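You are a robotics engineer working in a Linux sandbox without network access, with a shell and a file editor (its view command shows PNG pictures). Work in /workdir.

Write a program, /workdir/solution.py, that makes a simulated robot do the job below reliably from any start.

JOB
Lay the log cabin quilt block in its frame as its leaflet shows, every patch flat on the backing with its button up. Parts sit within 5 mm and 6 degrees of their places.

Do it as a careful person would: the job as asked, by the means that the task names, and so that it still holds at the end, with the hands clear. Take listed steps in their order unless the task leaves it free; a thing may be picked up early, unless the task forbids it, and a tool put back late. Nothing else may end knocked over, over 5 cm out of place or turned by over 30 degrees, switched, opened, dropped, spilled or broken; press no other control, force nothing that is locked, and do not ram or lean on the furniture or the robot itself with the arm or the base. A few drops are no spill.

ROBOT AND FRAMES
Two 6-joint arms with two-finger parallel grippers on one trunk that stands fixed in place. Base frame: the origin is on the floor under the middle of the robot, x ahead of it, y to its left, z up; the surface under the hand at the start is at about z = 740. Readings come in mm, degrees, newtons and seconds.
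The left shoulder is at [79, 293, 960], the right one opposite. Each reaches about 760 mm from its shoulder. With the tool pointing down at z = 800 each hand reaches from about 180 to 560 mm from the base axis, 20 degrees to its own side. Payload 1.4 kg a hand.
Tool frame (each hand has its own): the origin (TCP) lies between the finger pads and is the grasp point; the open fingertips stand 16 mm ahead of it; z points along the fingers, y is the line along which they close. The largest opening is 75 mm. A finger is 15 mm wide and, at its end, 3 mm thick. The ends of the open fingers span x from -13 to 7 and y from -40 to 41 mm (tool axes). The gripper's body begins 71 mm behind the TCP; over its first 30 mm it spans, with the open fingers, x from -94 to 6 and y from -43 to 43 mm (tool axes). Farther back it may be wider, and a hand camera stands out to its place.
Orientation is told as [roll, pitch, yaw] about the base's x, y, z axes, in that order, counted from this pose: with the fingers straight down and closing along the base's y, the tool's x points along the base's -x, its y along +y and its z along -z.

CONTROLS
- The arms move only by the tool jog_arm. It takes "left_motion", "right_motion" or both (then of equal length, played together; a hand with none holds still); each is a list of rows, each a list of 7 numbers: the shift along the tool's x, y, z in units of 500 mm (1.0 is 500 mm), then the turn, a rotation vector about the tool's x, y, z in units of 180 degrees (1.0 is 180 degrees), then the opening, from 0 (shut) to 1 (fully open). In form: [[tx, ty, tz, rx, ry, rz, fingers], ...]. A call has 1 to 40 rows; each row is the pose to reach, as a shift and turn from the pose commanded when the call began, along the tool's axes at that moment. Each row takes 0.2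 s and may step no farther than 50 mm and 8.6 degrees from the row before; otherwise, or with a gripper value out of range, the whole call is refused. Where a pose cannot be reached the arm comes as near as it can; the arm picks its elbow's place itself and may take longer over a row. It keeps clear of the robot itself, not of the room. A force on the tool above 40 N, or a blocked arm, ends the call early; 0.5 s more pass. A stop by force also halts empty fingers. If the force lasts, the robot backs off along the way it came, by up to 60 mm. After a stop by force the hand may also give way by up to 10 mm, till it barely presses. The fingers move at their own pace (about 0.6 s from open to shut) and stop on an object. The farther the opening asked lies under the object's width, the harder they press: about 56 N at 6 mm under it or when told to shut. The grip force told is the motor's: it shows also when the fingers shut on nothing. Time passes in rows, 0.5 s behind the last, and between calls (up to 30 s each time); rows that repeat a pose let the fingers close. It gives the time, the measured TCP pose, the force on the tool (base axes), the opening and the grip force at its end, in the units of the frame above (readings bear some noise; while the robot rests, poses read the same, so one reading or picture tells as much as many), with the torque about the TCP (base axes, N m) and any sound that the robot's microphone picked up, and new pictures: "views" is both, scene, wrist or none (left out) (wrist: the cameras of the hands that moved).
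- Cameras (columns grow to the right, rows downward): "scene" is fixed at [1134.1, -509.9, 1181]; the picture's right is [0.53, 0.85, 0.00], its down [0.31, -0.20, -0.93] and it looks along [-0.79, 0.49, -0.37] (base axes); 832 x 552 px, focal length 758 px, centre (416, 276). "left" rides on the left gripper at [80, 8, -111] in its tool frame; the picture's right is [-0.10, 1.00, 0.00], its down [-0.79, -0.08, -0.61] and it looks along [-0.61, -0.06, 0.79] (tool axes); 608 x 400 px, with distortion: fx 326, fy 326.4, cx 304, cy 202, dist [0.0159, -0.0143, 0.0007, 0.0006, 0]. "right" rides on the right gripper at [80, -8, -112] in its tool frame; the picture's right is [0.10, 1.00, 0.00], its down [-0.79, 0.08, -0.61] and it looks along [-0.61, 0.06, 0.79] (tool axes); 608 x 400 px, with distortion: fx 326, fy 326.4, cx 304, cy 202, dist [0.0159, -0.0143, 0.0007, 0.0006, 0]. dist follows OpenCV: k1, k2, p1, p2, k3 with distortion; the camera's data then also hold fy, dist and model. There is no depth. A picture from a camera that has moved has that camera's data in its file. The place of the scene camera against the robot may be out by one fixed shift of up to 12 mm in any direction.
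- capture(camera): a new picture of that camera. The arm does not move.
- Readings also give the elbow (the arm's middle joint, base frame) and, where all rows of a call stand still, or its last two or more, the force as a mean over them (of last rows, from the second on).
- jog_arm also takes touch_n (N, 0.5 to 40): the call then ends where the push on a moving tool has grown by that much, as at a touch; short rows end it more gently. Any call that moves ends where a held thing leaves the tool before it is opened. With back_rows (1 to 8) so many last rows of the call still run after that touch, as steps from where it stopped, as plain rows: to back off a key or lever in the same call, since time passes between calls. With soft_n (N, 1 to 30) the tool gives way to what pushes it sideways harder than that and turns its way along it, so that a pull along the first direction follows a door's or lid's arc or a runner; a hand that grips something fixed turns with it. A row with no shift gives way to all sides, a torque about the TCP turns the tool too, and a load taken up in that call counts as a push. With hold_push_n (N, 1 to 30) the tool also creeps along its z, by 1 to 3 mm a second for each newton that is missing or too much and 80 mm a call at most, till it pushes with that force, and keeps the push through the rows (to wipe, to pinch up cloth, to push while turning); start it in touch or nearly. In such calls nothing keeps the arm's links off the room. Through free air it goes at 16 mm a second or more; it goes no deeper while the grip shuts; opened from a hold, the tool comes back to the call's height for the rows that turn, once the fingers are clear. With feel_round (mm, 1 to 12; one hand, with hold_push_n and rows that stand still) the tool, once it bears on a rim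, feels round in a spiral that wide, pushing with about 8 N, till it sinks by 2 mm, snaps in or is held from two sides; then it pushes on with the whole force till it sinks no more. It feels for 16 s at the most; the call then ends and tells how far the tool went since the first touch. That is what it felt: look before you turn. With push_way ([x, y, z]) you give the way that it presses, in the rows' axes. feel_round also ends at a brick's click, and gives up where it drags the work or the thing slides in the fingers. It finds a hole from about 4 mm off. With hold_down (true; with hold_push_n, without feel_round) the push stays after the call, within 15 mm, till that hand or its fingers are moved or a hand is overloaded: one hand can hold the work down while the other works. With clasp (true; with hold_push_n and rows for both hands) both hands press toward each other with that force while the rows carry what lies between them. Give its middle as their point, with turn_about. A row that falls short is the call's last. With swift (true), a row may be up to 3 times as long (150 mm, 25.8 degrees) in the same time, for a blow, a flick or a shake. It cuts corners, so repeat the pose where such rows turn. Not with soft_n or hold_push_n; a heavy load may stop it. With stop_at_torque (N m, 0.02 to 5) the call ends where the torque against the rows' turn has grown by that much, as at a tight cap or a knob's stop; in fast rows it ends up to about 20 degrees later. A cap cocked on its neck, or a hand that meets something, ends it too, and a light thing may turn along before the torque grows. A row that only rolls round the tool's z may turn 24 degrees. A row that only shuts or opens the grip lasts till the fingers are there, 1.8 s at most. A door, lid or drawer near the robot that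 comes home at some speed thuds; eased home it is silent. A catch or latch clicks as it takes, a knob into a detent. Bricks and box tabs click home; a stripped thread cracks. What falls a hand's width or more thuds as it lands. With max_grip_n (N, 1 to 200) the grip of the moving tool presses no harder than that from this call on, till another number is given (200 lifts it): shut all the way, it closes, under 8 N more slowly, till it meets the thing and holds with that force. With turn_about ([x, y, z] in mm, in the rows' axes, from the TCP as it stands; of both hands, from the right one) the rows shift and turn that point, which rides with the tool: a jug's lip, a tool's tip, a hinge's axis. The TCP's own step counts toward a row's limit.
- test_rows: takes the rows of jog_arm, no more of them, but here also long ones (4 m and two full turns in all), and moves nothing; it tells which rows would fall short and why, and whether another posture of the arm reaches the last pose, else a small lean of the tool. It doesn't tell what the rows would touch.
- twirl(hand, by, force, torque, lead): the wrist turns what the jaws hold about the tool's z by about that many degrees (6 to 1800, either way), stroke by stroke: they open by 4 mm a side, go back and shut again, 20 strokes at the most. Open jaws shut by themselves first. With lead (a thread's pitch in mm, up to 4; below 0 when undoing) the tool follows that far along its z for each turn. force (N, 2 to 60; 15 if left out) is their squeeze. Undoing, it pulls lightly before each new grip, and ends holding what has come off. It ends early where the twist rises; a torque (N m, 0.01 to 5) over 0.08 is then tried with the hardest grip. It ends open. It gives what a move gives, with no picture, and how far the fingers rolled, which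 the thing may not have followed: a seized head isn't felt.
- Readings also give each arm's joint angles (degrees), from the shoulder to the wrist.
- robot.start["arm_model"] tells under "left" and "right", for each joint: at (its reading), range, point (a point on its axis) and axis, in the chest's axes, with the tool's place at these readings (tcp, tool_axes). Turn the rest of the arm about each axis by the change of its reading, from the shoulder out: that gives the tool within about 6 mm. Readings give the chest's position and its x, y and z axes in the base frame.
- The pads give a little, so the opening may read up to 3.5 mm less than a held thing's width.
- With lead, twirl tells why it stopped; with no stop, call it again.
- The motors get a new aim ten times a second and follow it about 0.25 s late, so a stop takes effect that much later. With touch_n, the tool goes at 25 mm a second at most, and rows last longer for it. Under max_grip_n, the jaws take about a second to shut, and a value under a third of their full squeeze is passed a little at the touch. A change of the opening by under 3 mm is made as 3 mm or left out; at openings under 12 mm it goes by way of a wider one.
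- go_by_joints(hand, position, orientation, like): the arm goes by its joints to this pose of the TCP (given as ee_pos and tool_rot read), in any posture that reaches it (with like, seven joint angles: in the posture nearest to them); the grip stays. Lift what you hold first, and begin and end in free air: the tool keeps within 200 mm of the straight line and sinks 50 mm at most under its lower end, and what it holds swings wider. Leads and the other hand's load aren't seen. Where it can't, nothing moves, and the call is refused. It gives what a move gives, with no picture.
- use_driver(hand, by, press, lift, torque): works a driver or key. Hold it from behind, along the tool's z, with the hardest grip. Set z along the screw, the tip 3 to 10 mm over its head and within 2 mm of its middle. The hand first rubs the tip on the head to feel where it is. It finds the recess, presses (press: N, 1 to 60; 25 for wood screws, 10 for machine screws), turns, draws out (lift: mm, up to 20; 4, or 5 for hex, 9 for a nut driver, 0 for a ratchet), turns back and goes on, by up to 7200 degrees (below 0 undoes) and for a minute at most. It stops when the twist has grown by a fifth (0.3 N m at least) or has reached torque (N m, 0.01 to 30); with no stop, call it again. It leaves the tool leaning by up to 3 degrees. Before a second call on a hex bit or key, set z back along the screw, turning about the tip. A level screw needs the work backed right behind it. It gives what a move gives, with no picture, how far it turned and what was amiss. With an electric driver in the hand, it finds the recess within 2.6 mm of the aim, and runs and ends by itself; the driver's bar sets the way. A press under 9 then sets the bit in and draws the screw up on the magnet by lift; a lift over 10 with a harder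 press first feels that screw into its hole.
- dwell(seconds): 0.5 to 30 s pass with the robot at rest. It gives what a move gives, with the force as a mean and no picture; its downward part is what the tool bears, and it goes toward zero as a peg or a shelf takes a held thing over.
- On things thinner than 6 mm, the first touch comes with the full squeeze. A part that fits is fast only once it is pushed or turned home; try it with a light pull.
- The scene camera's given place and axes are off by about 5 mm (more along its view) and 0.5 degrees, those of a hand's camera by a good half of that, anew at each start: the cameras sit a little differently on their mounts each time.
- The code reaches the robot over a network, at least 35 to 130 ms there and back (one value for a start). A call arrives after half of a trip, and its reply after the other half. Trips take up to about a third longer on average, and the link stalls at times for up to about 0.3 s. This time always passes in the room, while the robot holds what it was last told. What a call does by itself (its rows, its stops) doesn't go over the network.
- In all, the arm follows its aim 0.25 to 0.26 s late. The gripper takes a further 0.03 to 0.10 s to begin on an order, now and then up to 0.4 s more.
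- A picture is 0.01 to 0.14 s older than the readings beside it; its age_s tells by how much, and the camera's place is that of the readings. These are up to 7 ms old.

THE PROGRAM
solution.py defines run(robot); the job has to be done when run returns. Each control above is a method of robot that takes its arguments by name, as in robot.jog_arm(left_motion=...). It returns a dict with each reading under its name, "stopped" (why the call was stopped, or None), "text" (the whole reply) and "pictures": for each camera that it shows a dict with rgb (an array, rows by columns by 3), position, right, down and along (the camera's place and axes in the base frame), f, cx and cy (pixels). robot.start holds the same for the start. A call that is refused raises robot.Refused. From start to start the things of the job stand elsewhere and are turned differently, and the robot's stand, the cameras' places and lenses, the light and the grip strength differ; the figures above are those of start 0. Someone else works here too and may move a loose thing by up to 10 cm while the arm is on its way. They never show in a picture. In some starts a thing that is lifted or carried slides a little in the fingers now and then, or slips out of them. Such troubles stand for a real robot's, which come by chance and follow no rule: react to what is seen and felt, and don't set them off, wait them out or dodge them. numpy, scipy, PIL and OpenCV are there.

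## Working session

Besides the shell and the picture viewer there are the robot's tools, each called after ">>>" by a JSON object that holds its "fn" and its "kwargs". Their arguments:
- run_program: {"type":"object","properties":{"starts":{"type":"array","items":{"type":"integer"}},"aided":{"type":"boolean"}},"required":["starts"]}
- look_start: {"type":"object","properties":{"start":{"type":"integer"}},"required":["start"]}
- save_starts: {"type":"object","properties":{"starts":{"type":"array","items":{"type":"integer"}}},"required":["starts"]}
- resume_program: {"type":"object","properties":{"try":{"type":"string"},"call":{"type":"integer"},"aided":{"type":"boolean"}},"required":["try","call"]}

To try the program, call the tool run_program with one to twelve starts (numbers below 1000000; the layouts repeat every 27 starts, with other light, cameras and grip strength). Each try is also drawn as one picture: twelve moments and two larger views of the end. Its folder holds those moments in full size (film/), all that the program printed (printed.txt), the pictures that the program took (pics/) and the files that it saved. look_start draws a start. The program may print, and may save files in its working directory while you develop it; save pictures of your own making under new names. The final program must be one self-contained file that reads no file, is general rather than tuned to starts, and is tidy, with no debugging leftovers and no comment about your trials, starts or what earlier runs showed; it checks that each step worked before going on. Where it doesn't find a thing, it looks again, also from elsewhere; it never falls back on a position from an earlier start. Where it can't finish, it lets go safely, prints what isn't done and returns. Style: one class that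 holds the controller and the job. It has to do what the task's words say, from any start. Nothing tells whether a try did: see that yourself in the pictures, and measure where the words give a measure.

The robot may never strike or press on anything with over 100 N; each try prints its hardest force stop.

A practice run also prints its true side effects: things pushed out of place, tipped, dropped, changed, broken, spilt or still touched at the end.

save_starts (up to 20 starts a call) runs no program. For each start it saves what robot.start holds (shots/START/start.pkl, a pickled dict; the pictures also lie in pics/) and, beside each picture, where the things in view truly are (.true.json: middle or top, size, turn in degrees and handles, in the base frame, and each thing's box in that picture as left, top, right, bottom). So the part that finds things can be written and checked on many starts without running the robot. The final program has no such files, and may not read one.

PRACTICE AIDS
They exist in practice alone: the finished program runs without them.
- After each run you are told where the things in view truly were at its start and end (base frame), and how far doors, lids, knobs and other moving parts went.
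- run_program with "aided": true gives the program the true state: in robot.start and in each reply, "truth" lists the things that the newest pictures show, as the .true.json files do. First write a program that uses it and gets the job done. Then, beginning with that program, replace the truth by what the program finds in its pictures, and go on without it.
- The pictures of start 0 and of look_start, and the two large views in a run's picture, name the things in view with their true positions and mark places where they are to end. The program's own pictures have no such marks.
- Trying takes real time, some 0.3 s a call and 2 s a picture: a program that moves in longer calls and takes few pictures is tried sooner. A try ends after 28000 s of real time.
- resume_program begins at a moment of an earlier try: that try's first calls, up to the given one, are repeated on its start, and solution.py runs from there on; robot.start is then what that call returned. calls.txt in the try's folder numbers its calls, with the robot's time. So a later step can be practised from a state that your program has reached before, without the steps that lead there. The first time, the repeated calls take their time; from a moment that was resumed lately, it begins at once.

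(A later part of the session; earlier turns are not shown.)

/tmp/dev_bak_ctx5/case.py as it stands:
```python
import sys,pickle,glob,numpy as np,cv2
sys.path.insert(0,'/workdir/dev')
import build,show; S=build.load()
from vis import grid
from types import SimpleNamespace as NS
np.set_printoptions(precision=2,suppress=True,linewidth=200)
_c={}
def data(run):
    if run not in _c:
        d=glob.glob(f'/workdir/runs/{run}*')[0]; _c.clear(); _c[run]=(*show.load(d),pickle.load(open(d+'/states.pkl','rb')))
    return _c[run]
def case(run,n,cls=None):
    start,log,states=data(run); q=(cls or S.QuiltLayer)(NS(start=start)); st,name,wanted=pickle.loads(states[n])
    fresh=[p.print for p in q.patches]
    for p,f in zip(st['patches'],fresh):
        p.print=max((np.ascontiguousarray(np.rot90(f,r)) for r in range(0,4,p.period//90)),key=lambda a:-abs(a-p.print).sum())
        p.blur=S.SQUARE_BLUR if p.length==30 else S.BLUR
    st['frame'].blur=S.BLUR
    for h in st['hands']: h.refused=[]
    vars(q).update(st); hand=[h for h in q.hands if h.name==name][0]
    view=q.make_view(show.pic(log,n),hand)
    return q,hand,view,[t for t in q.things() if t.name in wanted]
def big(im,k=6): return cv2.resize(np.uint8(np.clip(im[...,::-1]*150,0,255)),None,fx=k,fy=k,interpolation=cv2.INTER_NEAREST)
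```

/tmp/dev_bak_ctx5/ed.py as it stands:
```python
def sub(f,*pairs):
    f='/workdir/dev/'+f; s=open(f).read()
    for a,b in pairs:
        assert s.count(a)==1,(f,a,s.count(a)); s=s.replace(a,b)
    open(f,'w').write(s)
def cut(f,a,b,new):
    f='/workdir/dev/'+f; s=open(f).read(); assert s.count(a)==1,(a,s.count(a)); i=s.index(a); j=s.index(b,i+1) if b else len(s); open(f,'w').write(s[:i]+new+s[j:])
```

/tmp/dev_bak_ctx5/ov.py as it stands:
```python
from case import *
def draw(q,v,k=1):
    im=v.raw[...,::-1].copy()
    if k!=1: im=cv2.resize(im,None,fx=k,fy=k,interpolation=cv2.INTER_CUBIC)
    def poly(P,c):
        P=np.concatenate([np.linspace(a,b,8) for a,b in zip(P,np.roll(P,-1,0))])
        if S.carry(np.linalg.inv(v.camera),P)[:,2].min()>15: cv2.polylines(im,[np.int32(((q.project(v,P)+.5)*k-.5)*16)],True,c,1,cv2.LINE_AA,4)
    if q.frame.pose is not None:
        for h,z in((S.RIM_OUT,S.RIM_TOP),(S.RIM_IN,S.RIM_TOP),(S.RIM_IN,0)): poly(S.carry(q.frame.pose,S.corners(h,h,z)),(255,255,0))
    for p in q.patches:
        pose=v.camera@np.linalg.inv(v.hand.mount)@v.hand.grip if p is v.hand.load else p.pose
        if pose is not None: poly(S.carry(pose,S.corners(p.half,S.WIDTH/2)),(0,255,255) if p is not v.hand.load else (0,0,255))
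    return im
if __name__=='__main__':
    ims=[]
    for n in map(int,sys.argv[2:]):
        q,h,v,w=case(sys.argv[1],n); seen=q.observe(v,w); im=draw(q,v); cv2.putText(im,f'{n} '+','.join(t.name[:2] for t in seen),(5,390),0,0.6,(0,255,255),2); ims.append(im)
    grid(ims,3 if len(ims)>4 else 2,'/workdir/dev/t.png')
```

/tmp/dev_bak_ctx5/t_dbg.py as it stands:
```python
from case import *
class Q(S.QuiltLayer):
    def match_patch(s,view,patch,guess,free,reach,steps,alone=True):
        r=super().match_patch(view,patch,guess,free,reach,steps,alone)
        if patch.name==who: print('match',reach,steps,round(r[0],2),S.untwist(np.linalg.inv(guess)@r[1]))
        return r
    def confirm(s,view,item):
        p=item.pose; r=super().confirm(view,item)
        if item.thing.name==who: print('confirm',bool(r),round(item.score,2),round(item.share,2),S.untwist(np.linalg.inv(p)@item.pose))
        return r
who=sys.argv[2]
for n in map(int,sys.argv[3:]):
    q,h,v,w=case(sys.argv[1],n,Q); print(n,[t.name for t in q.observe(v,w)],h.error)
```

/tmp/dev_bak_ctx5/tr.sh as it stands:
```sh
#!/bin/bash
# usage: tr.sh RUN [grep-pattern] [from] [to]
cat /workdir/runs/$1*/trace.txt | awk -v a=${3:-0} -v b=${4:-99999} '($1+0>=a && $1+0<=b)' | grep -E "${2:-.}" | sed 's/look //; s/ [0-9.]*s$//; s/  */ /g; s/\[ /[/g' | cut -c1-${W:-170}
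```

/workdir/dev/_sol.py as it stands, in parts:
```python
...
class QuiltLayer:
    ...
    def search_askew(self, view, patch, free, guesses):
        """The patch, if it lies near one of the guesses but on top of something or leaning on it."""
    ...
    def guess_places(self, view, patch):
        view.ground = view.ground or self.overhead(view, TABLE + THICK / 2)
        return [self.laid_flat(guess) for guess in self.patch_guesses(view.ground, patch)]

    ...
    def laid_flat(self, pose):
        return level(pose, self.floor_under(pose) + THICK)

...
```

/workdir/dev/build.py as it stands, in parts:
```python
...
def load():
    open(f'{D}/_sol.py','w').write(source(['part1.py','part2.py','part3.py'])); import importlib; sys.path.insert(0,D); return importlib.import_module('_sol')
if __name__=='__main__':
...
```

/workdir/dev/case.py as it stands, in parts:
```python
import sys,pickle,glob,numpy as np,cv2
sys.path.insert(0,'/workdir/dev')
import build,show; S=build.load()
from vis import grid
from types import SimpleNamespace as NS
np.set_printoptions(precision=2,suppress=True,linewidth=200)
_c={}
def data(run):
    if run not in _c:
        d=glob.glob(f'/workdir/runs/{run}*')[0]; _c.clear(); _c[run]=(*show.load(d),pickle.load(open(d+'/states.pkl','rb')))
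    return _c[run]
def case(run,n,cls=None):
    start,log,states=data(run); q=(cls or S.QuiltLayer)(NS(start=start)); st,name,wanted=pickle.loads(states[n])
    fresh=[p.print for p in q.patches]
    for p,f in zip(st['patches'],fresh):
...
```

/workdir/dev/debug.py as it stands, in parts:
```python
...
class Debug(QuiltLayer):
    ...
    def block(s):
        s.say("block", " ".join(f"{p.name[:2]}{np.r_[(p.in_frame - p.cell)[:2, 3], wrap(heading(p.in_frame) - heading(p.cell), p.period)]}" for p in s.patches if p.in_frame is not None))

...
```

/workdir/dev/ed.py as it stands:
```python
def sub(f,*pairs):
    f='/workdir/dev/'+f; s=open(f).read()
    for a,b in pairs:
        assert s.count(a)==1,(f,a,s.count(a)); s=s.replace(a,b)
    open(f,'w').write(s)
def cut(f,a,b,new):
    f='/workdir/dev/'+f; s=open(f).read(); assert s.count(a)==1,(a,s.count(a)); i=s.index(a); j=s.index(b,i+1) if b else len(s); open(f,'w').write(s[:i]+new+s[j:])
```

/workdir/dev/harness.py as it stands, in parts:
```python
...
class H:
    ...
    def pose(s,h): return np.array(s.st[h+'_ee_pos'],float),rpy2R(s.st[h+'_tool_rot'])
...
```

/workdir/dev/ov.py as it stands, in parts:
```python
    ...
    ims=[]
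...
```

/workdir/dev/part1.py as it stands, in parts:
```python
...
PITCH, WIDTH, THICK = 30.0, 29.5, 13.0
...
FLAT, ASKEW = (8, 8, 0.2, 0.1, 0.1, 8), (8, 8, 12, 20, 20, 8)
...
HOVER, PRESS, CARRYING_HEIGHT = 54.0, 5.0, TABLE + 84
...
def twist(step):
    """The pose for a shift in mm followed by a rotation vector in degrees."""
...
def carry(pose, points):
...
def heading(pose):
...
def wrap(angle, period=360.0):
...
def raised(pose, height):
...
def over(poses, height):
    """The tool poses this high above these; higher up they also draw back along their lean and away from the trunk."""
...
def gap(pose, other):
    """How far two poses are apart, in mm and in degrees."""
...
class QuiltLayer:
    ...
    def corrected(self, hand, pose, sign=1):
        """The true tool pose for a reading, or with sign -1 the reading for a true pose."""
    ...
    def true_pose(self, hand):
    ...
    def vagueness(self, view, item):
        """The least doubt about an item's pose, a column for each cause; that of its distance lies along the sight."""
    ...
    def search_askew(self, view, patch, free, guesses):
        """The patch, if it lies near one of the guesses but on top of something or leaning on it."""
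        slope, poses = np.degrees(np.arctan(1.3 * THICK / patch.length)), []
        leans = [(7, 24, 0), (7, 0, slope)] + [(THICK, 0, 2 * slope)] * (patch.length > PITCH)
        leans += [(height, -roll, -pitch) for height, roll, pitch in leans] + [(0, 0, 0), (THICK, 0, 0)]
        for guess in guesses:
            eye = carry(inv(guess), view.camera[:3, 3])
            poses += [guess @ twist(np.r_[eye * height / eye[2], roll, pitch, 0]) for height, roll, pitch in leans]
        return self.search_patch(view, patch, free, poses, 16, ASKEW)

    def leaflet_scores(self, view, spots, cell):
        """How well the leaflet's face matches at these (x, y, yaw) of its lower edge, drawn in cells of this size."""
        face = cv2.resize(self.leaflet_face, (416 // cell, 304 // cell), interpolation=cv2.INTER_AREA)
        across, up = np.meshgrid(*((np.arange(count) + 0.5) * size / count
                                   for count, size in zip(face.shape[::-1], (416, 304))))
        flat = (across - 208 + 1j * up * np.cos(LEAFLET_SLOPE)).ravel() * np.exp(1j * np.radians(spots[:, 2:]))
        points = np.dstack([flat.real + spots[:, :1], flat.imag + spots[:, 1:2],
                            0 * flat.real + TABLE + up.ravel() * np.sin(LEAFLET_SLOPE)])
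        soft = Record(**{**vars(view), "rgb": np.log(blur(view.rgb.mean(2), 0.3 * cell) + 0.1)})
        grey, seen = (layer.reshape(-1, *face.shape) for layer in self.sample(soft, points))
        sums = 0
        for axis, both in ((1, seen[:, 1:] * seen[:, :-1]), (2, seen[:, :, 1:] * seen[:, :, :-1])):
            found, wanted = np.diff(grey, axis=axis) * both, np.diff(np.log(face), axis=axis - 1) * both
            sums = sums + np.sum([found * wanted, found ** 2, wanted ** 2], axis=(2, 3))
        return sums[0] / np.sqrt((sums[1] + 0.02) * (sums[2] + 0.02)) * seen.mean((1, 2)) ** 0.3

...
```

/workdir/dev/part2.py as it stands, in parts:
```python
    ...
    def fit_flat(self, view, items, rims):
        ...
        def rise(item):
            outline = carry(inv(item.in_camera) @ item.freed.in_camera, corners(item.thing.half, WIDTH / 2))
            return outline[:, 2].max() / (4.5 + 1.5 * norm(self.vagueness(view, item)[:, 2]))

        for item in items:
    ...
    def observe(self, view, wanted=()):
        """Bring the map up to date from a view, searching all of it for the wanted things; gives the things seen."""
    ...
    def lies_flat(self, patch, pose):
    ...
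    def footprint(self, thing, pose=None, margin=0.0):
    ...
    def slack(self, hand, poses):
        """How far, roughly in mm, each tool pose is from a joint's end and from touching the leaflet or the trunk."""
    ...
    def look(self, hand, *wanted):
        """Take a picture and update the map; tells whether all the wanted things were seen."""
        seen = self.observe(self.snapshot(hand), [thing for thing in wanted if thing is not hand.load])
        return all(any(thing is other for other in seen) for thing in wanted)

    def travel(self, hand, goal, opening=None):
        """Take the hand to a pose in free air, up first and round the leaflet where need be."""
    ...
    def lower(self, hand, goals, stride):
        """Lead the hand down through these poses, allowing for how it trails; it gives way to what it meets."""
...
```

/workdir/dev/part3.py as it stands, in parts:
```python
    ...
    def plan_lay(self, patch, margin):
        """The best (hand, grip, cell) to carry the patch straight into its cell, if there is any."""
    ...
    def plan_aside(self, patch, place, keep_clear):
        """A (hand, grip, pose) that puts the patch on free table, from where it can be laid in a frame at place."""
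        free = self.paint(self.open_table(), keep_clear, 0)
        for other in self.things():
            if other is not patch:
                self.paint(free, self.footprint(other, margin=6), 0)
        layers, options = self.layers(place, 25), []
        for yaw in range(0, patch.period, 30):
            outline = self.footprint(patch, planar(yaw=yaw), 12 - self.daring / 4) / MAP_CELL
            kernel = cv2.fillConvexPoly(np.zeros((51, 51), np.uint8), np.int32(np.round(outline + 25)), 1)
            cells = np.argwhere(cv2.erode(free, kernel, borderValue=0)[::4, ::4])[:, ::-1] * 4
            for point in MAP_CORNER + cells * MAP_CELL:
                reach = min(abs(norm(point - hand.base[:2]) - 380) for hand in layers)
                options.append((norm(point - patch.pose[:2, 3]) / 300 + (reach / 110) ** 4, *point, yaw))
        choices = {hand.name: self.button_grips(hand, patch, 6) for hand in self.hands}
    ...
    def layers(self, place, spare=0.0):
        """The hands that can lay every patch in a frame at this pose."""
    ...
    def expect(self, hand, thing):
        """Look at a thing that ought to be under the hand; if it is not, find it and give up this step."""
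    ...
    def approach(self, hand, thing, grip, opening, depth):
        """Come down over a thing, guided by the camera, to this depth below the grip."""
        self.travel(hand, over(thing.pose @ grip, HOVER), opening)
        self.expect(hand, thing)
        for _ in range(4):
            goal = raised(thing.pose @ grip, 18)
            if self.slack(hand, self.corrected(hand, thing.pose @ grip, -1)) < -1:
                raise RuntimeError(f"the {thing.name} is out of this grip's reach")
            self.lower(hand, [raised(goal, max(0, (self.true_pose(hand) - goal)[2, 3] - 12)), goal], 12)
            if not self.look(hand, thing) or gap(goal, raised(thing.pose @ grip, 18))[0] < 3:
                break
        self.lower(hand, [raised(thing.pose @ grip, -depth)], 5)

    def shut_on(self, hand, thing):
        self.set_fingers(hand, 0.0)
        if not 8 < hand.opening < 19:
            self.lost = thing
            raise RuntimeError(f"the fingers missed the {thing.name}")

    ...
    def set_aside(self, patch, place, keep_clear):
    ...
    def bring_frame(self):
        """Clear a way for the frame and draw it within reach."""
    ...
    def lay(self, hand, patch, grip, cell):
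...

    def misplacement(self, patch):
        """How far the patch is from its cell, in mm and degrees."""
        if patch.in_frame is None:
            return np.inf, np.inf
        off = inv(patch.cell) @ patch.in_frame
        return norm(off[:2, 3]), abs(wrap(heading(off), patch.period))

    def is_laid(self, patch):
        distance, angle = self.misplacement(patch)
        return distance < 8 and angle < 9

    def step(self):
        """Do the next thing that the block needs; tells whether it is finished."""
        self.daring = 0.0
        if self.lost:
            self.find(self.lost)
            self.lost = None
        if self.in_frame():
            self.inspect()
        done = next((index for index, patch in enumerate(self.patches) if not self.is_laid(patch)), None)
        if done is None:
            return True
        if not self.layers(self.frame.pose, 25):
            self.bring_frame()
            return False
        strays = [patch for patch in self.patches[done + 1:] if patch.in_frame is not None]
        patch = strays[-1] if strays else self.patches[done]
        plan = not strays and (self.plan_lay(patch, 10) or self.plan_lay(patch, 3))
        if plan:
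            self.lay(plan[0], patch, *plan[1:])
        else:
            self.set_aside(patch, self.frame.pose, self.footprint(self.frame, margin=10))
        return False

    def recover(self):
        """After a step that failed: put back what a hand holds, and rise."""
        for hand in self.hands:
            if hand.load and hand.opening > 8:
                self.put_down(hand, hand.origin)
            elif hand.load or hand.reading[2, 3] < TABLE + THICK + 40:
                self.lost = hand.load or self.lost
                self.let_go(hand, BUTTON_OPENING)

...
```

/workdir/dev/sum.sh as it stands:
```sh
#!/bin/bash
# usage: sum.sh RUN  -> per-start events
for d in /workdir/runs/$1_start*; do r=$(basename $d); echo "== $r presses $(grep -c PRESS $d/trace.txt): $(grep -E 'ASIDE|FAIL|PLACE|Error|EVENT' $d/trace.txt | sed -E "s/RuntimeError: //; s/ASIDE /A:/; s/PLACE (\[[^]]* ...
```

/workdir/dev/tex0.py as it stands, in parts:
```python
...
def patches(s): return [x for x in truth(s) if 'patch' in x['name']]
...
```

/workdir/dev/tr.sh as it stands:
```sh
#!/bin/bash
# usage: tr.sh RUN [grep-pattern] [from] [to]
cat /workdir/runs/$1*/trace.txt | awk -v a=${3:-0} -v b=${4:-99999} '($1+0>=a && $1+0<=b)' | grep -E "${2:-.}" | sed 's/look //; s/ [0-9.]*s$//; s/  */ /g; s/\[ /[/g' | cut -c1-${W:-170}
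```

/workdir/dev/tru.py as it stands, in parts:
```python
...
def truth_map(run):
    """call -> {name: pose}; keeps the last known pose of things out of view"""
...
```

```bash
cd /workdir/dev && python - <<'EOF'
from ed import *
cut('part1.py','        slope, poses = np.degrees(np.arctan(1.3 * THICK','    def leaflet_scores(','''        def leaning(guess, height, roll, pitch):
            eye = carry(inv(guess), view.camera[:3, 3])
            return guess @ twist(np.r_[eye * height / eye[2], roll, pitch, 0])

        slope = np.degrees(np.arctan(1.3 * THICK / patch.length))
        leans = [(7, 24, 0), (7, 0, slope)] + [(THICK, 0, 2 * slope)] * (patch.length > PITCH)
        leans += [(height, -roll, -pitch) for height, roll, pitch in leans] + [(0, 0, 0), (THICK, 0, 0)]
        items = [self.search_patch(view, patch, free, [leaning(guess, *lean) for guess in guesses], 16, ASKEW)
                 for lean in leans]
        return max(filter(None, items), key=lambda item: item.score, default=None)

''')
sub('part2.py',('''            return outline[:, 2].max() / (4.5 + 1.5 * norm(self.vagueness(view, item)[:, 2]))
''','''            caution = 1.5 if item.alone or item.thing.length > PITCH else 2.5 / max(item.share, 0.1)
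            return outline[:, 2].max() / (4.5 + caution * norm(self.vagueness(view, item)[:, 2]))
'''))
EOF
cat > t_ask.py <<'EOF'
from tru import *
import time
class Q(S.QuiltLayer):
    def search_patch(s,view,patch,free,guesses,reach=14,spread=S.FLAT):
        s.last=None; r=super().search_patch(view,patch,free,guesses,reach,spread)
        if spread is S.ASKEW and s.last is not None and V: it=s.last; print('   ',bool(r),round(it.score,2),round(it.share,2),round(np.degrees(np.arccos(it.pose[2,2]))),it.pose[:3,3],round(S.heading(it.pose)))
        return r
    def confirm(s,view,item): s.last=item; return super().confirm(view,item)
V=sys.argv[1]=='v'
for a in sys.argv[2:]:
    run,ns=a.split(':'); TM=truth_map(run); o=[]
    for n in map(int,ns.split(',')):
        q,h,v,w=case(run,n,Q); t=time.time(); seen=q.observe(v,w); p=w[0]; P=TM[n][p.name[:2]]
        o.append(f"{n}:"+(f"{np.degrees(np.arccos(p.pose[2,2])):.0f}{(p.pose-P)[:3,3].round().astype(int)}" if p in seen else '-'))
    print(run,' '.join(o),f'{time.time()-t:.1f}s',P[:3,3],S.heading(P))
EOF
python t_ask.py q 023_start12:113,115,122,128,136,144,152 023_start22:212,216,218,224,230 & python t_ask.py q 023_start0:138,143,145,156 023_start13:147,151,219,269; wait; python t_ask.py v 023_start12:122
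```

```text
023_start0 138:12[-9 -7  4] 143:4[-5 14  5] 145:0[-7 14  0] 156:10[-8 12  3] 3.9s [380.  90. 767.] 124.00000000000003
023_start13 147:1[-4 -1 -5] 151:2[ 4  1 -1] 219:26[1 2 1] 269:24[1 2 2] 6.3s [ 522. -183.  765.] 166.0
023_start12 113:19[-5  4  3] 115:- 122:- 128:19[-3  7  2] 136:19[-3 12  0] 144:19[-3  8  2] 152:19[-6 10  0] 4.7s [364. -91. 762.] -21.000000000000004
023_start22 212:16[-5  4  2] 216:17[1 1 1] 218:16[-3  2  1] 224:15[-3  2  1] 230:16[-1  2  1] 3.1s [ 493. -194.  761.] 69.0
    False 0.49 0.26 31 [445.42 -70.14 756.23] 76
    False 0.68 0.21 4 [446.95 -69.41 757.98] 68
    False 0.56 0.23 15 [439.27 -70.62 762.9 ] 62
    False 0.55 0.17 2 [451.67 -70.96 754.82] 60
    False 0.49 0.16 2 [452.22 -70.84 754.31] 60
    False 0.16 0.33 9 [455.74 -71.82 753.  ] -118
    False 0.67 0.2 4 [453.18 -69.77 751.51] 68
    False 0.67 0.21 4 [446.78 -69.39 758.18] 68
023_start12 122:- 3.8s [364. -91. 762.] -21.000000000000004
```

```bash
cd /workdir/dev && python - <<'EOF'
from tru import *
for n in (122,115):
  q,h,v,w=case('023_start12',n); p=w[0]; print('known',p.pose[:3,3],S.heading(p.pose)); q.observe(v,[q.frame])
  G=[q.laid_flat(p.pose)]+q.guess_places(v,p)
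  for g in G:
    it=q.search_askew(v,p,v.free,[g]); print(g[:3,3],round(S.heading(g)),it and (round(it.score,2),round(it.share,2),it.pose[:3,3],np.degrees(np.arccos(it.pose[2,2])).round()))
EOF
```

```text
known [362.8 -87.6 753. ] -23.3649721386953
[362.8 -87.6 753. ] -23 (np.float32(0.94), np.float32(1.0), array([361.28, -84.95, 763.71]), np.float64(19.0))
[362.92 -84.1  753.  ] 154 (np.float32(0.94), np.float32(1.0), array([361.27, -84.95, 763.74]), np.float64(19.0))
[455.92 -78.1  753.  ] 66 None
known [ 382.56 -128.04  753.  ] -35.47977798512984
[ 382.56 -128.04  753.  ] -35 None
[548.73 111.07 753.  ] 88 None
[383.73 -86.93 753.  ] 44 None
[452.73 -74.93 753.  ] 88 None
```

```bash
cd /workdir/dev && python - <<'EOF'
from ed import *
sub('part1.py',('''        items = [self.search_patch(view, patch, free, [leaning(guess, *lean) for guess in guesses], 16, ASKEW)
                 for lean in leans]
''','''        items = [self.search_patch(view, patch, free, [leaning(guess, *lean)], 16, ASKEW)
                 for guess in guesses for lean in leans]
'''))
cut('part3.py','''        self.travel(hand, over(thing.pose @ grip, HOVER), opening)''','''    def shut_on(''','''        def above(height):
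            return thing.pose @ raised(grip, height)

        self.travel(hand, over(above(0), HOVER), opening)
        self.expect(hand, thing)
        for _ in range(4):
            goal = above(18)
            if self.slack(hand, self.corrected(hand, above(0), -1)) < -1:
                raise RuntimeError(f"the {thing.name} is out of this grip's reach")
            self.lower(hand, [raised(goal, max(0, (self.true_pose(hand) - goal)[2, 3] - 12)), goal], 12)
            if not self.look(hand, thing) or gap(goal, above(18))[0] < 3:
                break
        self.lower(hand, [above(-depth)], 5)

''')
cut('part3.py','    def misplacement(self, patch):','    def step(self):','''    def is_laid(self, patch):
        """Whether the patch lies flat at its cell; what little it is off is taken up as the frame fills."""
        if patch.in_frame is None or not self.lies_flat(patch, patch.pose):
            return False
        off = inv(patch.cell) @ patch.in_frame
        return norm(off[:2, 3]) < 8 and abs(wrap(heading(off), patch.period)) < 9

''')
cut('part3.py','        if not self.layers(self.frame.pose, 25):','    def recover(self):','''        askew = [patch for patch in self.patches if not self.lies_flat(patch, patch.pose)]
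        if not askew and not self.layers(self.frame.pose, 25):
            self.bring_frame()
            return False
        strays = askew or [patch for patch in self.patches[done + 1:] if patch.in_frame is not None]
        patch = max(askew, key=lambda patch: patch.pose[2, 3]) if askew else (strays or [self.patches[done]])[-1]
        plan = not strays and (self.plan_lay(patch, 10) or self.plan_lay(patch, 3))
        if plan:
            self.lay(plan[0], patch, *plan[1:])
        else:
            self.set_aside(patch, self.frame.pose, self.footprint(self.frame, margin=10))
        return False

''')
sub('part3.py',('layers, options = self.layers(place, 25), []','layers, options = self.layers(place, 25) or self.hands, []'))
sub('part2.py',('''        return all(any(thing is other for other in seen) for thing in wanted)''','''        return all(thing in seen for thing in wanted)'''))
EOF
grep -n "misplacement" *.py | grep -v _sol; sed -i 's/for p in s.patches if p.in_frame is not None))$/for p in s.patches if p.in_frame is not None), [p.name for p in s.patches if not s.lies_flat(p, p.pose)] or "")/' debug.py drop.py; python t_ask.py q 023_start12:122; cd .. && python dev/build.py drop.py
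```

```text
023_start12 122:19[-3  6  2] 5.1s [364. -91. 762.] -21.000000000000004
1681 lines
```

>>> {"fn": "run_program", "kwargs": {"starts": [26,22,0,12,13,40,41,43], "aided": true}}

```text
start 26: the program ran to its end; ended at 698 s after 319 calls; force stops 0; side effects: none; picture: runs/024_start26/film.png
truly, at the start (base frame, mm): quilt block frame middle [670.0, -33.0, 749.0], turned -64.0 degrees; square patch middle [324.0, -75.0, 753.0], turned 1.0 degrees; square patch middle [282.0, 167.0, 753.0], turned -111.0 degrees; strip patch middle [344.0, 55.0, 753.0], turned 145.0 degrees; strip patch middle [257.0, 55.0, 753.0], turned 89.0 degrees; strip patch middle [416.0, -171.0, 753.0], turned -145.0 degrees; strip patch middle [509.0, -171.0, 753.0], turned 12.0 degrees; strip patch middle [406.0, -21.0, 753.0], turned 95.0 degrees; strip patch middle [450.0, 75.0, 753.0], turned 0.0 degrees; strip patch middle [508.0, 26.0, 753.0], turned 4.0 degrees; quilt block leaflet middle [541.0, 258.0, 873.0], turned -1.0 degrees
truly, at the end (base frame, mm): quilt block frame middle [351.0, -245.0, 749.0], turned -64.0 degrees; square patch middle [350.0, -245.0, 761.0], turned 26.0 degrees; square patch middle [337.0, -218.0, 761.0], turned 116.0 degrees; strip patch middle [370.0, -218.0, 761.0], turned -154.0 degrees; strip patch middle [377.0, -265.0, 761.0], turned 116.0 degrees; strip patch middle [324.0, -257.0, 761.0], turned 26.0 degrees; strip patch middle [324.0, -191.0, 761.0], turned -64.0 degrees; strip patch middle [398.0, -205.0, 761.0], turned 26.0 degrees; strip patch middle [390.0, -292.0, 761.0], turned 116.0 degrees; strip patch middle [297.0, -271.0, 761.0], turned -154.0 degrees; quilt block leaflet middle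 [541.0, 258.0, 873.0], turned -1.0 degrees
Trying again: the blue patch slipped from the fingers.
Trying again: the pink patch slipped from the fingers.
Trying again: the white patch slipped from the fingers.
Trying again: the white patch slipped from the fingers.
The block is laid.
319 calls 611 s

start 22: the program ran to its end; ended at 823 s after 367 calls; force stops 0; side effects: none; picture: runs/024_start22/film.png
truly, at the start (base frame, mm): quilt block frame middle [664.0, 56.0, 749.0], turned -76.0 degrees; square patch middle [411.0, -146.0, 753.0], turned 42.0 degrees; square patch middle [389.0, -206.0, 753.0], turned -168.0 degrees; strip patch middle [465.0, -24.0, 753.0], turned 97.0 degrees; strip patch middle [237.0, 41.0, 753.0], turned 59.0 degrees; strip patch middle [582.0, -114.0, 753.0], turned 130.0 degrees; strip patch middle [349.0, 135.0, 753.0], turned -38.0 degrees; strip patch middle [370.0, 6.0, 753.0], turned -22.0 degrees; strip patch middle [443.0, 121.0, 753.0], turned 0.0 degrees; strip patch middle [501.0, 105.0, 753.0], turned 0.0 degrees; quilt block leaflet middle [579.0, 318.0, 873.0], turned 0.0 degrees
truly, at the end (base frame, mm): quilt block frame middle [423.0, -22.0, 749.0], turned -75.0 degrees; square patch middle [423.0, -21.0, 761.0], turned 105.0 degrees; square patch middle [415.0, 7.0, 761.0], turned -75.0 degrees; strip patch middle [447.0, 1.0, 761.0], turned 15.0 degrees; strip patch middle [445.0, -46.0, 761.0], turned 105.0 degrees; strip patch middle [394.0, -29.0, 761.0], turned -165.0 degrees; strip patch middle [407.0, 37.0, 761.0], turned -75.0 degrees; strip patch middle [476.0, 9.0, 761.0], turned 15.0 degrees; strip patch middle [453.0, -75.0, 761.0], turned 105.0 degrees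; strip patch middle [364.0, -38.0, 761.0], turned 15.0 degrees; quilt block leaflet middle [579.0, 318.0, 873.0], turned 0.0 degrees
Trying again: the cream patch slipped from the fingers.
Trying again: the fingers missed the green.
Trying again: the teal patch slipped from the fingers.
Trying again: the red patch slipped from the fingers.
Trying again: the white patch slipped from the fingers.
The block is laid.
367 calls 706 s

start 0: the program ran to its end; ended at 701 s after 295 calls; force stops 0; side effects: none; picture: runs/024_start0/film.png
truly, at the start (base frame, mm): quilt block frame middle [649.0, 75.0, 749.0], turned 22.0 degrees; square patch middle [191.0, 66.0, 753.0], turned -28.0 degrees; square patch middle [456.0, 123.0, 753.0], turned 19.0 degrees; strip patch middle [379.0, -18.0, 753.0], turned 10.0 degrees; strip patch middle [310.0, -140.0, 753.0], turned 104.0 degrees; strip patch middle [304.0, 111.0, 753.0], turned -20.0 degrees; strip patch middle [405.0, -160.0, 753.0], turned -69.0 degrees; strip patch middle [298.0, -27.0, 753.0], turned 29.0 degrees; strip patch middle [391.0, 119.0, 753.0], turned -10.0 degrees; strip patch middle [478.0, -11.0, 753.0], turned -8.0 degrees; quilt block leaflet middle [502.0, 321.0, 873.0], turned 0.0 degrees
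truly, at the end (base frame, mm): quilt block frame middle [483.0, -181.0, 749.0], turned 22.0 degrees; square patch middle [483.0, -181.0, 761.0], turned -68.0 degrees; square patch middle [472.0, -154.0, 761.0], turned -68.0 degrees; strip patch middle [505.0, -156.0, 761.0], turned 22.0 degrees; strip patch middle [508.0, -203.0, 761.0], turned 112.0 degrees; strip patch middle [456.0, -192.0, 761.0], turned 22.0 degrees; strip patch middle [461.0, -126.0, 761.0], turned 112.0 degrees; strip patch middle [533.0, -144.0, 761.0], turned 22.0 degrees; strip patch middle [520.0, -231.0, 761.0], turned -68.0 degrees; strip patch middle [429.0, -205.0, 761.0], turned 22.0 degrees; quilt block leaflet middle [502.0, 321.0, 873.0], turned 0.0 degrees
Trying again: the purple patch slipped from the fingers.
Trying again: the yellow patch slipped from the fingers.
Trying again: the yellow patch slipped from the fingers.
Trying again: the yellow patch slipped from the fingers.
The block is laid.
295 calls 607 s

start 12: the program ran to its end; ended at 693 s after 311 calls; force stops 0; side effects: none; picture: runs/024_start12/film.png
truly, at the start (base frame, mm): quilt block frame middle [640.0, -143.0, 749.0], turned 2.0 degrees; square patch middle [304.0, -153.0, 753.0], turned -69.0 degrees; square patch middle [270.0, 113.0, 753.0], turned 171.0 degrees; strip patch middle [478.0, -217.0, 753.0], turned -98.0 degrees; strip patch middle [332.0, 44.0, 753.0], turned -110.0 degrees; strip patch middle [434.0, 59.0, 753.0], turned -110.0 degrees; strip patch middle [441.0, -72.0, 753.0], turned 4.0 degrees; strip patch middle [286.0, -89.0, 753.0], turned -101.0 degrees; strip patch middle [666.0, 45.0, 753.0], turned -34.0 degrees; strip patch middle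 [535.0, 63.0, 753.0], turned 8.0 degrees; quilt block leaflet middle [552.0, 274.0, 873.0], turned 0.0 degrees
truly, at the end (base frame, mm): quilt block frame middle [382.0, -281.0, 749.0], turned 3.0 degrees; square patch middle [383.0, -281.0, 761.0], turned -177.0 degrees; square patch middle [382.0, -251.0, 761.0], turned -87.0 degrees; strip patch middle [412.0, -264.0, 761.0], turned -177.0 degrees; strip patch middle [400.0, -310.0, 761.0], turned -87.0 degrees; strip patch middle [353.0, -282.0, 761.0], turned 3.0 degrees; strip patch middle [380.0, -221.0, 761.0], turned 93.0 degrees; strip patch middle [442.0, -262.0, 761.0], turned -177.0 degrees; strip patch middle [402.0, -340.0, 761.0], turned -87.0 degrees; strip patch middle [324.0, -284.0, 761.0], turned 3.0 degrees; quilt block leaflet middle [552.0, 274.0, 873.0], turned 0.0 degrees
Trying again: the white patch slipped from the fingers.
Trying again: the yellow patch slipped from the fingers.
Trying again: the white patch slipped from the fingers.
Trying again: the white patch slipped from the fingers.
The block is laid.
311 calls 623 s

start 13: the program ran to its end; ended at 678 s after 299 calls; force stops 0; side effects: none; picture: runs/024_start13/film.png
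truly, at the start (base frame, mm): quilt block frame middle [665.0, -5.0, 749.0], turned -15.0 degrees; square patch middle [503.0, -195.0, 753.0], turned 141.0 degrees; square patch middle [419.0, -100.0, 753.0], turned 65.0 degrees; strip patch middle [636.0, -190.0, 753.0], turned 116.0 degrees; strip patch middle [338.0, 173.0, 753.0], turned -174.0 degrees; strip patch middle [289.0, -9.0, 753.0], turned 167.0 degrees; strip patch middle [284.0, -178.0, 753.0], turned 59.0 degrees; strip patch middle [270.0, 206.0, 753.0], turned -176.0 degrees; strip patch middle [417.0, 18.0, 753.0], turned -31.0 degrees; strip patch middle [502.0, -10.0, 753.0], turned 5.0 degrees; quilt block leaflet middle [594.0, 271.0, 873.0], turned -1.0 degrees
truly, at the end (base frame, mm): quilt block frame middle [494.0, -261.0, 749.0], turned -14.0 degrees; square patch middle [494.0, -261.0, 761.0], turned 75.0 degrees; square patch middle [466.0, -254.0, 761.0], turned -15.0 degrees; strip patch middle [487.0, -229.0, 761.0], turned 75.0 degrees; strip patch middle [526.0, -254.0, 761.0], turned 165.0 degrees; strip patch middle [486.0, -289.0, 761.0], turned -105.0 degrees; strip patch middle [436.0, -245.0, 761.0], turned -15.0 degrees; strip patch middle [494.0, -199.0, 761.0], turned 75.0 degrees; strip patch middle [556.0, -261.0, 761.0], turned -14.0 degrees; strip patch middle [479.0, -319.0, 761.0], turned 76.0 degrees; quilt block leaflet middle [594.0, 271.0, 873.0], turned -1.0 degrees
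Trying again: the purple patch slipped from the fingers.
Trying again: the purple patch slipped from the fingers.
Trying again: the white patch slipped from the fingers.
Trying again: the yellow patch slipped from the fingers.
The block is laid.
299 calls 600 s

start 40: the program ran to its end; ended at 758 s after 322 calls; force stops 0; side effects: none; picture: runs/024_start40/film.png
truly, at the start (base frame, mm): quilt block frame middle [665.0, -5.0, 749.0], turned -15.0 degrees; square patch middle [503.0, -195.0, 753.0], turned 141.0 degrees; square patch middle [419.0, -100.0, 753.0], turned 65.0 degrees; strip patch middle [636.0, -190.0, 753.0], turned 116.0 degrees; strip patch middle [338.0, 173.0, 753.0], turned -174.0 degrees; strip patch middle [289.0, -9.0, 753.0], turned 167.0 degrees; strip patch middle [284.0, -178.0, 753.0], turned 59.0 degrees; strip patch middle [270.0, 206.0, 753.0], turned -176.0 degrees; strip patch middle [417.0, 18.0, 753.0], turned -31.0 degrees; strip patch middle [502.0, -10.0, 753.0], turned 5.0 degrees; quilt block leaflet middle [594.0, 271.0, 873.0], turned -1.0 degrees
truly, at the end (base frame, mm): quilt block frame middle [422.0, -302.0, 749.0], turned -14.0 degrees; square patch middle [422.0, -302.0, 761.0], turned 166.0 degrees; square patch middle [393.0, -295.0, 761.0], turned 76.0 degrees; strip patch middle [415.0, -270.0, 761.0], turned 76.0 degrees; strip patch middle [454.0, -295.0, 761.0], turned 166.0 degrees; strip patch middle [414.0, -330.0, 761.0], turned -104.0 degrees; strip patch middle [364.0, -286.0, 761.0], turned -14.0 degrees; strip patch middle [422.0, -240.0, 761.0], turned 76.0 degrees; strip patch middle [484.0, -302.0, 761.0], turned 166.0 degrees; strip patch middle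 [407.0, -360.0, 761.0], turned 75.0 degrees; quilt block leaflet middle [594.0, 271.0, 873.0], turned -1.0 degrees
Trying again: the red patch slipped from the fingers.
Trying again: the teal patch slipped from the fingers.
Trying again: the teal patch slipped from the fingers.
Trying again: the green patch slipped from the fingers.
The block is laid.
322 calls 665 s

start 41: the program ran to its end; ended at 782 s after 349 calls; force stops 0; side effects: none; picture: runs/024_start41/film.png
truly, at the start (base frame, mm): quilt block frame middle [747.0, -150.0, 749.0], turned -63.0 degrees; square patch middle [531.0, -172.0, 753.0], turned -15.0 degrees; square patch middle [423.0, -121.0, 753.0], turned -49.0 degrees; strip patch middle [309.0, -32.0, 753.0], turned -104.0 degrees; strip patch middle [495.0, -265.0, 753.0], turned -21.0 degrees; strip patch middle [399.0, -29.0, 753.0], turned -4.0 degrees; strip patch middle [365.0, -250.0, 753.0], turned -27.0 degrees; strip patch middle [625.0, -349.0, 753.0], turned 82.0 degrees; strip patch middle [513.0, -76.0, 753.0], turned -6.0 degrees; strip patch middle [574.0, -45.0, 753.0], turned -2.0 degrees
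truly, at the end (base frame, mm): quilt block frame middle [396.0, -329.0, 749.0], turned -66.0 degrees; square patch middle [396.0, -329.0, 761.0], turned 24.0 degrees; square patch middle [385.0, -302.0, 761.0], turned 113.0 degrees; strip patch middle [418.0, -303.0, 761.0], turned -156.0 degrees; strip patch middle [422.0, -350.0, 761.0], turned -66.0 degrees; strip patch middle [369.0, -340.0, 761.0], turned 24.0 degrees; strip patch middle [373.0, -274.0, 761.0], turned -66.0 degrees; strip patch middle [445.0, -290.0, 761.0], turned 23.0 degrees; strip patch middle [435.0, -377.0, 761.0], turned -66.0 degrees; strip patch middle [342.0, -352.0, 761.0], turned 24.0 degrees; quilt block leaflet middle [657.0, 158.0, 873.0], turned 3.0 degrees
Trying again: the teal patch slipped from the fingers.
Trying again: the red patch slipped from the fingers.
Trying again: the yellow patch slipped from the fingers.
Trying again: the white patch slipped from the fingers.
Trying again: the fingers missed the purple.
Trying again: the fingers missed the purple.
The block is laid.
349 calls 676 s

start 43: the program ran to its end; ended at 1062 s after 470 calls; force stops 0; side effects: none; picture: runs/024_start43/film.png
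truly, at the start (base frame, mm): quilt block frame middle [619.0, 32.0, 749.0], turned -1.0 degrees; square patch middle [541.0, 157.0, 753.0], turned -180.0 degrees; square patch middle [203.0, 79.0, 753.0], turned 6.0 degrees; strip patch middle [264.0, -48.0, 753.0], turned -36.0 degrees; strip patch middle [624.0, -177.0, 753.0], turned 77.0 degrees; strip patch middle [244.0, 178.0, 753.0], turned -162.0 degrees; strip patch middle [437.0, -111.0, 753.0], turned 95.0 degrees; strip patch middle [270.0, -148.0, 753.0], turned -127.0 degrees; strip patch middle [360.0, 152.0, 753.0], turned -122.0 degrees; strip patch middle [418.0, 21.0, 753.0], turned -32.0 degrees; quilt block leaflet middle [560.0, 311.0, 873.0], turned -1.0 degrees
truly, at the end (base frame, mm): quilt block frame middle [438.0, -192.0, 749.0], turned -2.0 degrees; square patch middle [438.0, -192.0, 761.0], turned -2.0 degrees; square patch middle [438.0, -162.0, 761.0], turned -2.0 degrees; strip patch middle [468.0, -178.0, 761.0], turned -2.0 degrees; strip patch middle [452.0, -222.0, 761.0], turned -92.0 degrees; strip patch middle [408.0, -191.0, 761.0], turned 178.0 degrees; strip patch middle [440.0, -132.0, 761.0], turned -92.0 degrees; strip patch middle [498.0, -178.0, 761.0], turned 178.0 degrees; strip patch middle [451.0, -252.0, 761.0], turned -92.0 degrees; strip patch middle [379.0, -190.0, 761.0], turned 178.0 degrees; quilt block leaflet middle [560.0, 311.0, 873.0], turned -1.0 degrees
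Trying again: the pink patch slipped from the fingers.
Trying again: the pink patch slipped from the fingers.
Trying again: the red patch slipped from the fingers.
Trying again: the pink patch slipped from the fingers.
Trying again: the fingers missed the pink.
The block is laid.
470 calls 882 s
```

```bash
cd /workdir/dev && W=600 ./sum.sh 024 | grep -A0 'start43\|start41\|start22' | sed -E 's/FAIL the [a-z]+ patch slipped[^;]*;//g'; for r in 22 41 43; do echo == $r; grep -B3 'fingers missed' ../runs/024_start$r/trace.txt | sed 's/look //; s/  */ /g' | cut -c1-130; done
```

```text
== 024_start22 presses 9: 22 P[405. -15.];22 A:cream;31 EVENT drop cream;33 37 P[405. -15.];37 A:cream;51 A:green;58 FAIL the fingers missed the green [bring_frame, aside, pick, shut_on];63 P[345. -30.];63 A:teal;71 EVENT drop teal;73 77 P[405. -30.];77 A:red;92 A:green;107 A:white;122 A:purple;158 EVENT drop red;160 208 EVEN
--
== 024_start41 presses 12: 22 P[ 405. -300.];22 A:pink;37 A:teal;46 EVENT drop teal;48 52 P[ 405. -330.];52 A:red;60 EVENT drop red;62 66 P[ 405. -330.];66 A:cream;120 EVENT drop yellow;122 156 EVENT drop white;158 266 A:purple;276 FAIL the fi
== 024_start43 presses 13: 22 P[ 435. -225.];22 A:pink;31 EVENT drop pink;33 37 P[ 435. -225.];37 A:pink;45 EVENT drop pink;47 51 P[ 450. -195.];51 A:teal;77 A:red;104 EVENT drop red;106 192 EVENT drop pink;194 202 A:pink;208 FAIL the fingers mis
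== 22
51 ASIDE green
54 l [452 131 826] e[ 1.9 0.8 -0.5] op24.1 wh,gr,fr green@[ 1.7 -8.2 74.9] 2.0s
56 l [445 119 790] e[ 1.9 1. -0.3] op24.1 wh,gr green@[-1.4 -0.2 37.7] 0.6s
58 FAIL RuntimeError: the fingers missed the green ['bring_frame', 'set_aside', 'set_aside', 'pick', 'shut_on']
== 41
270 r [ 560 -113 790] e[ 0.1 -1.9 3.5] op24.0 pu purple@[-21.3 53.5 50.4] 0.4s
272 r [573 -50 787] e[-0.2 -2.6 3.6] op24.0 pu purple@[14.7 6.5 30.8] 0.1s
274 r [571 -46 785] e[-0.4 -2.8 3.6] op24.0 pu purple@[12.9 2.9 28.9] 0.1s
276 FAIL RuntimeError: the fingers missed the purple ['set_aside', 'set_aside', 'pick', 'shut_on']
--
287 r [ 567 -116 792] e[ 0.3 -2.7 3.3] op23.8 pu purple@[-15.5 53.7 53.4] 0.6s
289 r [579 -54 786] e[-0.2 -3.1 3.5] op23.8 pu purple@[16.5 7.6 28.7] 0.3s
291 r [577 -52 784] e[-0.4 -3.2 3.5] op23.8 pu purple@[14.8 5.3 27.6] 0.2s
293 FAIL RuntimeError: the fingers missed the purple ['set_aside', 'set_aside', 'pick', 'shut_on']
== 43
202 ASIDE pink
204 r [ 440 -107 838] e[ 1.5 -1.1 2. ] op23.8 re,ye,wh,bl,fr,pi pink@[-6.1 6.8 72. ] 7.7s
206 r [ 435 -108 799] e[ 1.2 -0.9 2.2] op23.8 re,ye,wh,bl,fr,pi pink@[ 3.4 -1.1 35. ] 6.8s
208 FAIL RuntimeError: the fingers missed the pink ['set_aside', 'set_aside', 'pick', 'shut_on']
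```

```bash
cd /workdir/dev && cat > tt.py <<'EOF'
from case import *
run=sys.argv[1]; L=float(sys.argv[2]); s,log,st=data(run)
for n in map(int,sys.argv[3:]):
    r=log[n-1][2]; print(n,[(t['centre'],t['yaw'],t.get('tilt',0)) for t in r.get('truth',[]) if abs(max(t['size'][:2])-L)<12 and 'patch' in t['name']],r['left_opening'],r['right_opening'])
EOF
./tr.sh 024_start41 . 262 305 | cut -c1-120 | grep -v block; python tt.py 024_start41 150 266 270 274 283; python tt.py 024_start22 120 54 56 58 63;  ./tr.sh 024_start43 'block|ASIDE|LAY|FAIL' 190 330 | cut -c1-150|sed -E 's/block.*(.{70})$/..\1/' | head -24; python tt.py 024_start43 90 204 208 212
```

```text
262 r [428 -381 781] e[0.7 -0.2 3.3] op12.8 gr,te,bl,pi,fr held[-2.6 -1.2 18.7] cell[-0.6 -1.4 0.6 -1.9 -0.2 0.1]
266 r [377 -318 861] e[1.9 0.2 2.2] op74.8 re,ye,wh,te,bl,pi,cr,gr,fr frame[393.9 -332.4] 18.3
266 ASIDE purple
268 r [559 -54 823] e[-0.9 -1.5 3.2] op24.0 pu purple@[47.7 -54.6 57.5]
270 r [560 -113 790] e[0.1 -1.9 3.5] op24.0 pu purple@[-21.3 53.5 50.4]
272 r [573 -50 787] e[-0.2 -2.6 3.6] op24.0 pu purple@[14.7 6.5 30.8]
274 r [571 -46 785] e[-0.4 -2.8 3.6] op24.0 pu purple@[12.9 2.9 28.9]
276 FAIL RuntimeError: the fingers missed the purple ['set_aside', 'set_aside', 'pick', 'shut_on']
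276 RECOVER
281 r [447 -71 899] e[0.8 -2.7 3.4] op74.8 pu purple@[-93. -21.6 175.5]
283 r [375 -324 864] e[2.9 0. 1.9] op74.8 re,ye,wh,te,bl,pi,cr,gr,fr frame[393.8 -333. ] 18.5
283 ASIDE purple
285 r [565 -61 823] e[-0.7 -2.3 3.2] op23.8 pu purple@[51.2 -50. 53.8]
287 r [567 -116 792] e[0.3 -2.7 3.3] op23.8 pu purple@[-15.5 53.7 53.4]
289 r [579 -54 786] e[-0.2 -3.1 3.5] op23.8 pu purple@[16.5 7.6 28.7]
291 r [577 -52 784] e[-0.4 -3.2 3.5] op23.8 pu purple@[14.8 5.3 27.6]
293 FAIL RuntimeError: the fingers missed the purple ['set_aside', 'set_aside', 'pick', 'shut_on']
293 RECOVER
298 r [460 -94 898] e[1.7 -3.1 3.1] op75.0 pu purple@[-93.3 -23.5 176.4]
300 r [375 -322 864] e[3.1 -0.2 1.7] op75.0 re,ye,wh,te,bl,pi,cr,gr,fr frame[394.1 -333.4] 18.4
300 ASIDE purple
302 r [578 -66 819] e[-2.7 -1.9 2.3] op24.0 pu purple@[51.3 -37.9 48.4]
304 r [580 -111 793] e[-1.3 -2.3 2.7] op24.0 pu purple@[-15.5 43.7 54.8]
266 [([574.0, -45.0, 753.0], -2.0, 0)] 75.0 74.8
270 [([574.0, -45.0, 753.0], -2.0, 0)] 75.0 24.0
274 [([574.0, -45.0, 753.0], -2.0, 0)] 75.0 24.0
283 [([580.0, -47.0, 753.0], -2.0, 0)] 75.0 74.8
54 [([451.0, -217.0, 753.0], -29.0, 0), ([443.0, 121.0, 753.0], 0.0, 0)] 24.1 22.8
56 [([451.0, -217.0, 753.0], -29.0, 0), ([436.0, 59.0, 753.0], 1.0, 0)] 24.1 22.8
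58 [([451.0, -217.0, 753.0], -29.0, 0), ([434.0, 62.0, 753.0], 1.0, 0)] 0.0 22.8
63 [([451.0, -217.0, 753.0], -29.0, 0), ([434.0, 62.0, 753.0], 1.0, 0)] 74.9 22.8
194 FAIL RuntimeError: the pink patch slipped from the fingers ['lay', 'lay', 'travel', 'route', 'jog', 'check_grip']
202 ...2 0.3] te[-1.2 -1.6 -0.2] bl[-1.1 0.8 -1.2] pi[0.9 3.9 -0.4] ['pink']
202 ASIDE pink
208 FAIL RuntimeError: the fingers missed the pink ['set_aside', 'set_aside', 'pick', 'shut_on']
219 .. -15.8 -2.4] te[-3. -14.7 -2.6] bl[-2.5 -7.4 -1.7] pi[-8.1 -5.5 -4.5] 
219 ASIDE pink
235 ..2 -11.2 -3.2] wh[0.6 -16. -2.3] te[-3. -14.9 -2.8] bl[-2.5 -7.4 -1.8] 
235 ASIDE blue
251 .. -11. -7. ] ye[-0.3 -11.1 -3. ] wh[0.7 -15.8 -2.4] te[-3. -14.9 -2.7] 
251 ASIDE teal
268 block re[-2.1 -11. -7.1] ye[0.1 -10.9 -3.2] wh[1. -15.4 -1.7] 
268 ASIDE white
284 block re[-4.4 -11.5 -3.7] ye[-2.5 -11. -2.4] 
284 ASIDE yellow
301 block re[-4.8 -12.9 -3.3] 
301 LAY red right tilt 0 yaw -10
319 block re[0.1 1.4 -1.3] 
319 LAY yellow right tilt 0 yaw 80
204 [([407.0, -191.0, 761.0], 177.0, 0), ([440.0, -129.0, 766.0], 88.0, 26)] 23.0 23.8
208 [([405.0, -199.0, 761.0], 177.0, 0), ([434.0, -139.0, 761.0], 84.0, 0)] 23.0 0.0
212 [([405.0, -199.0, 761.0], 177.0, 0), ([428.0, -139.0, 761.0], 84.0, 0)] 23.0 75.0
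```

```bash
cd /workdir/dev && python ov.py 024_start41 268 270 274 302; python t_dbg.py 024_start41 purple 268
```

```text
match 24 6 0.37 [14.33 -3.33  0.    0.    0.    0.  ]
match 24 6 0.38 [-6.67  0.33  0.    0.    0.    0.  ]
confirm False 0.44 1.0 [ 0.53 -1.25  1.33 -0.49 -1.6  -1.48]
match 75 0 0.56 [69.67  0.33  0.    0.   -0.   -0.  ]
match 75 0 0.54 [-70.67   0.67   0.    -0.    -0.    -0.  ]
confirm True 0.79 0.62 [ 0.47  0.23 -1.25  0.4   3.41  1.87]
268 ['purple'] [-0.88 -1.45  3.15]
```

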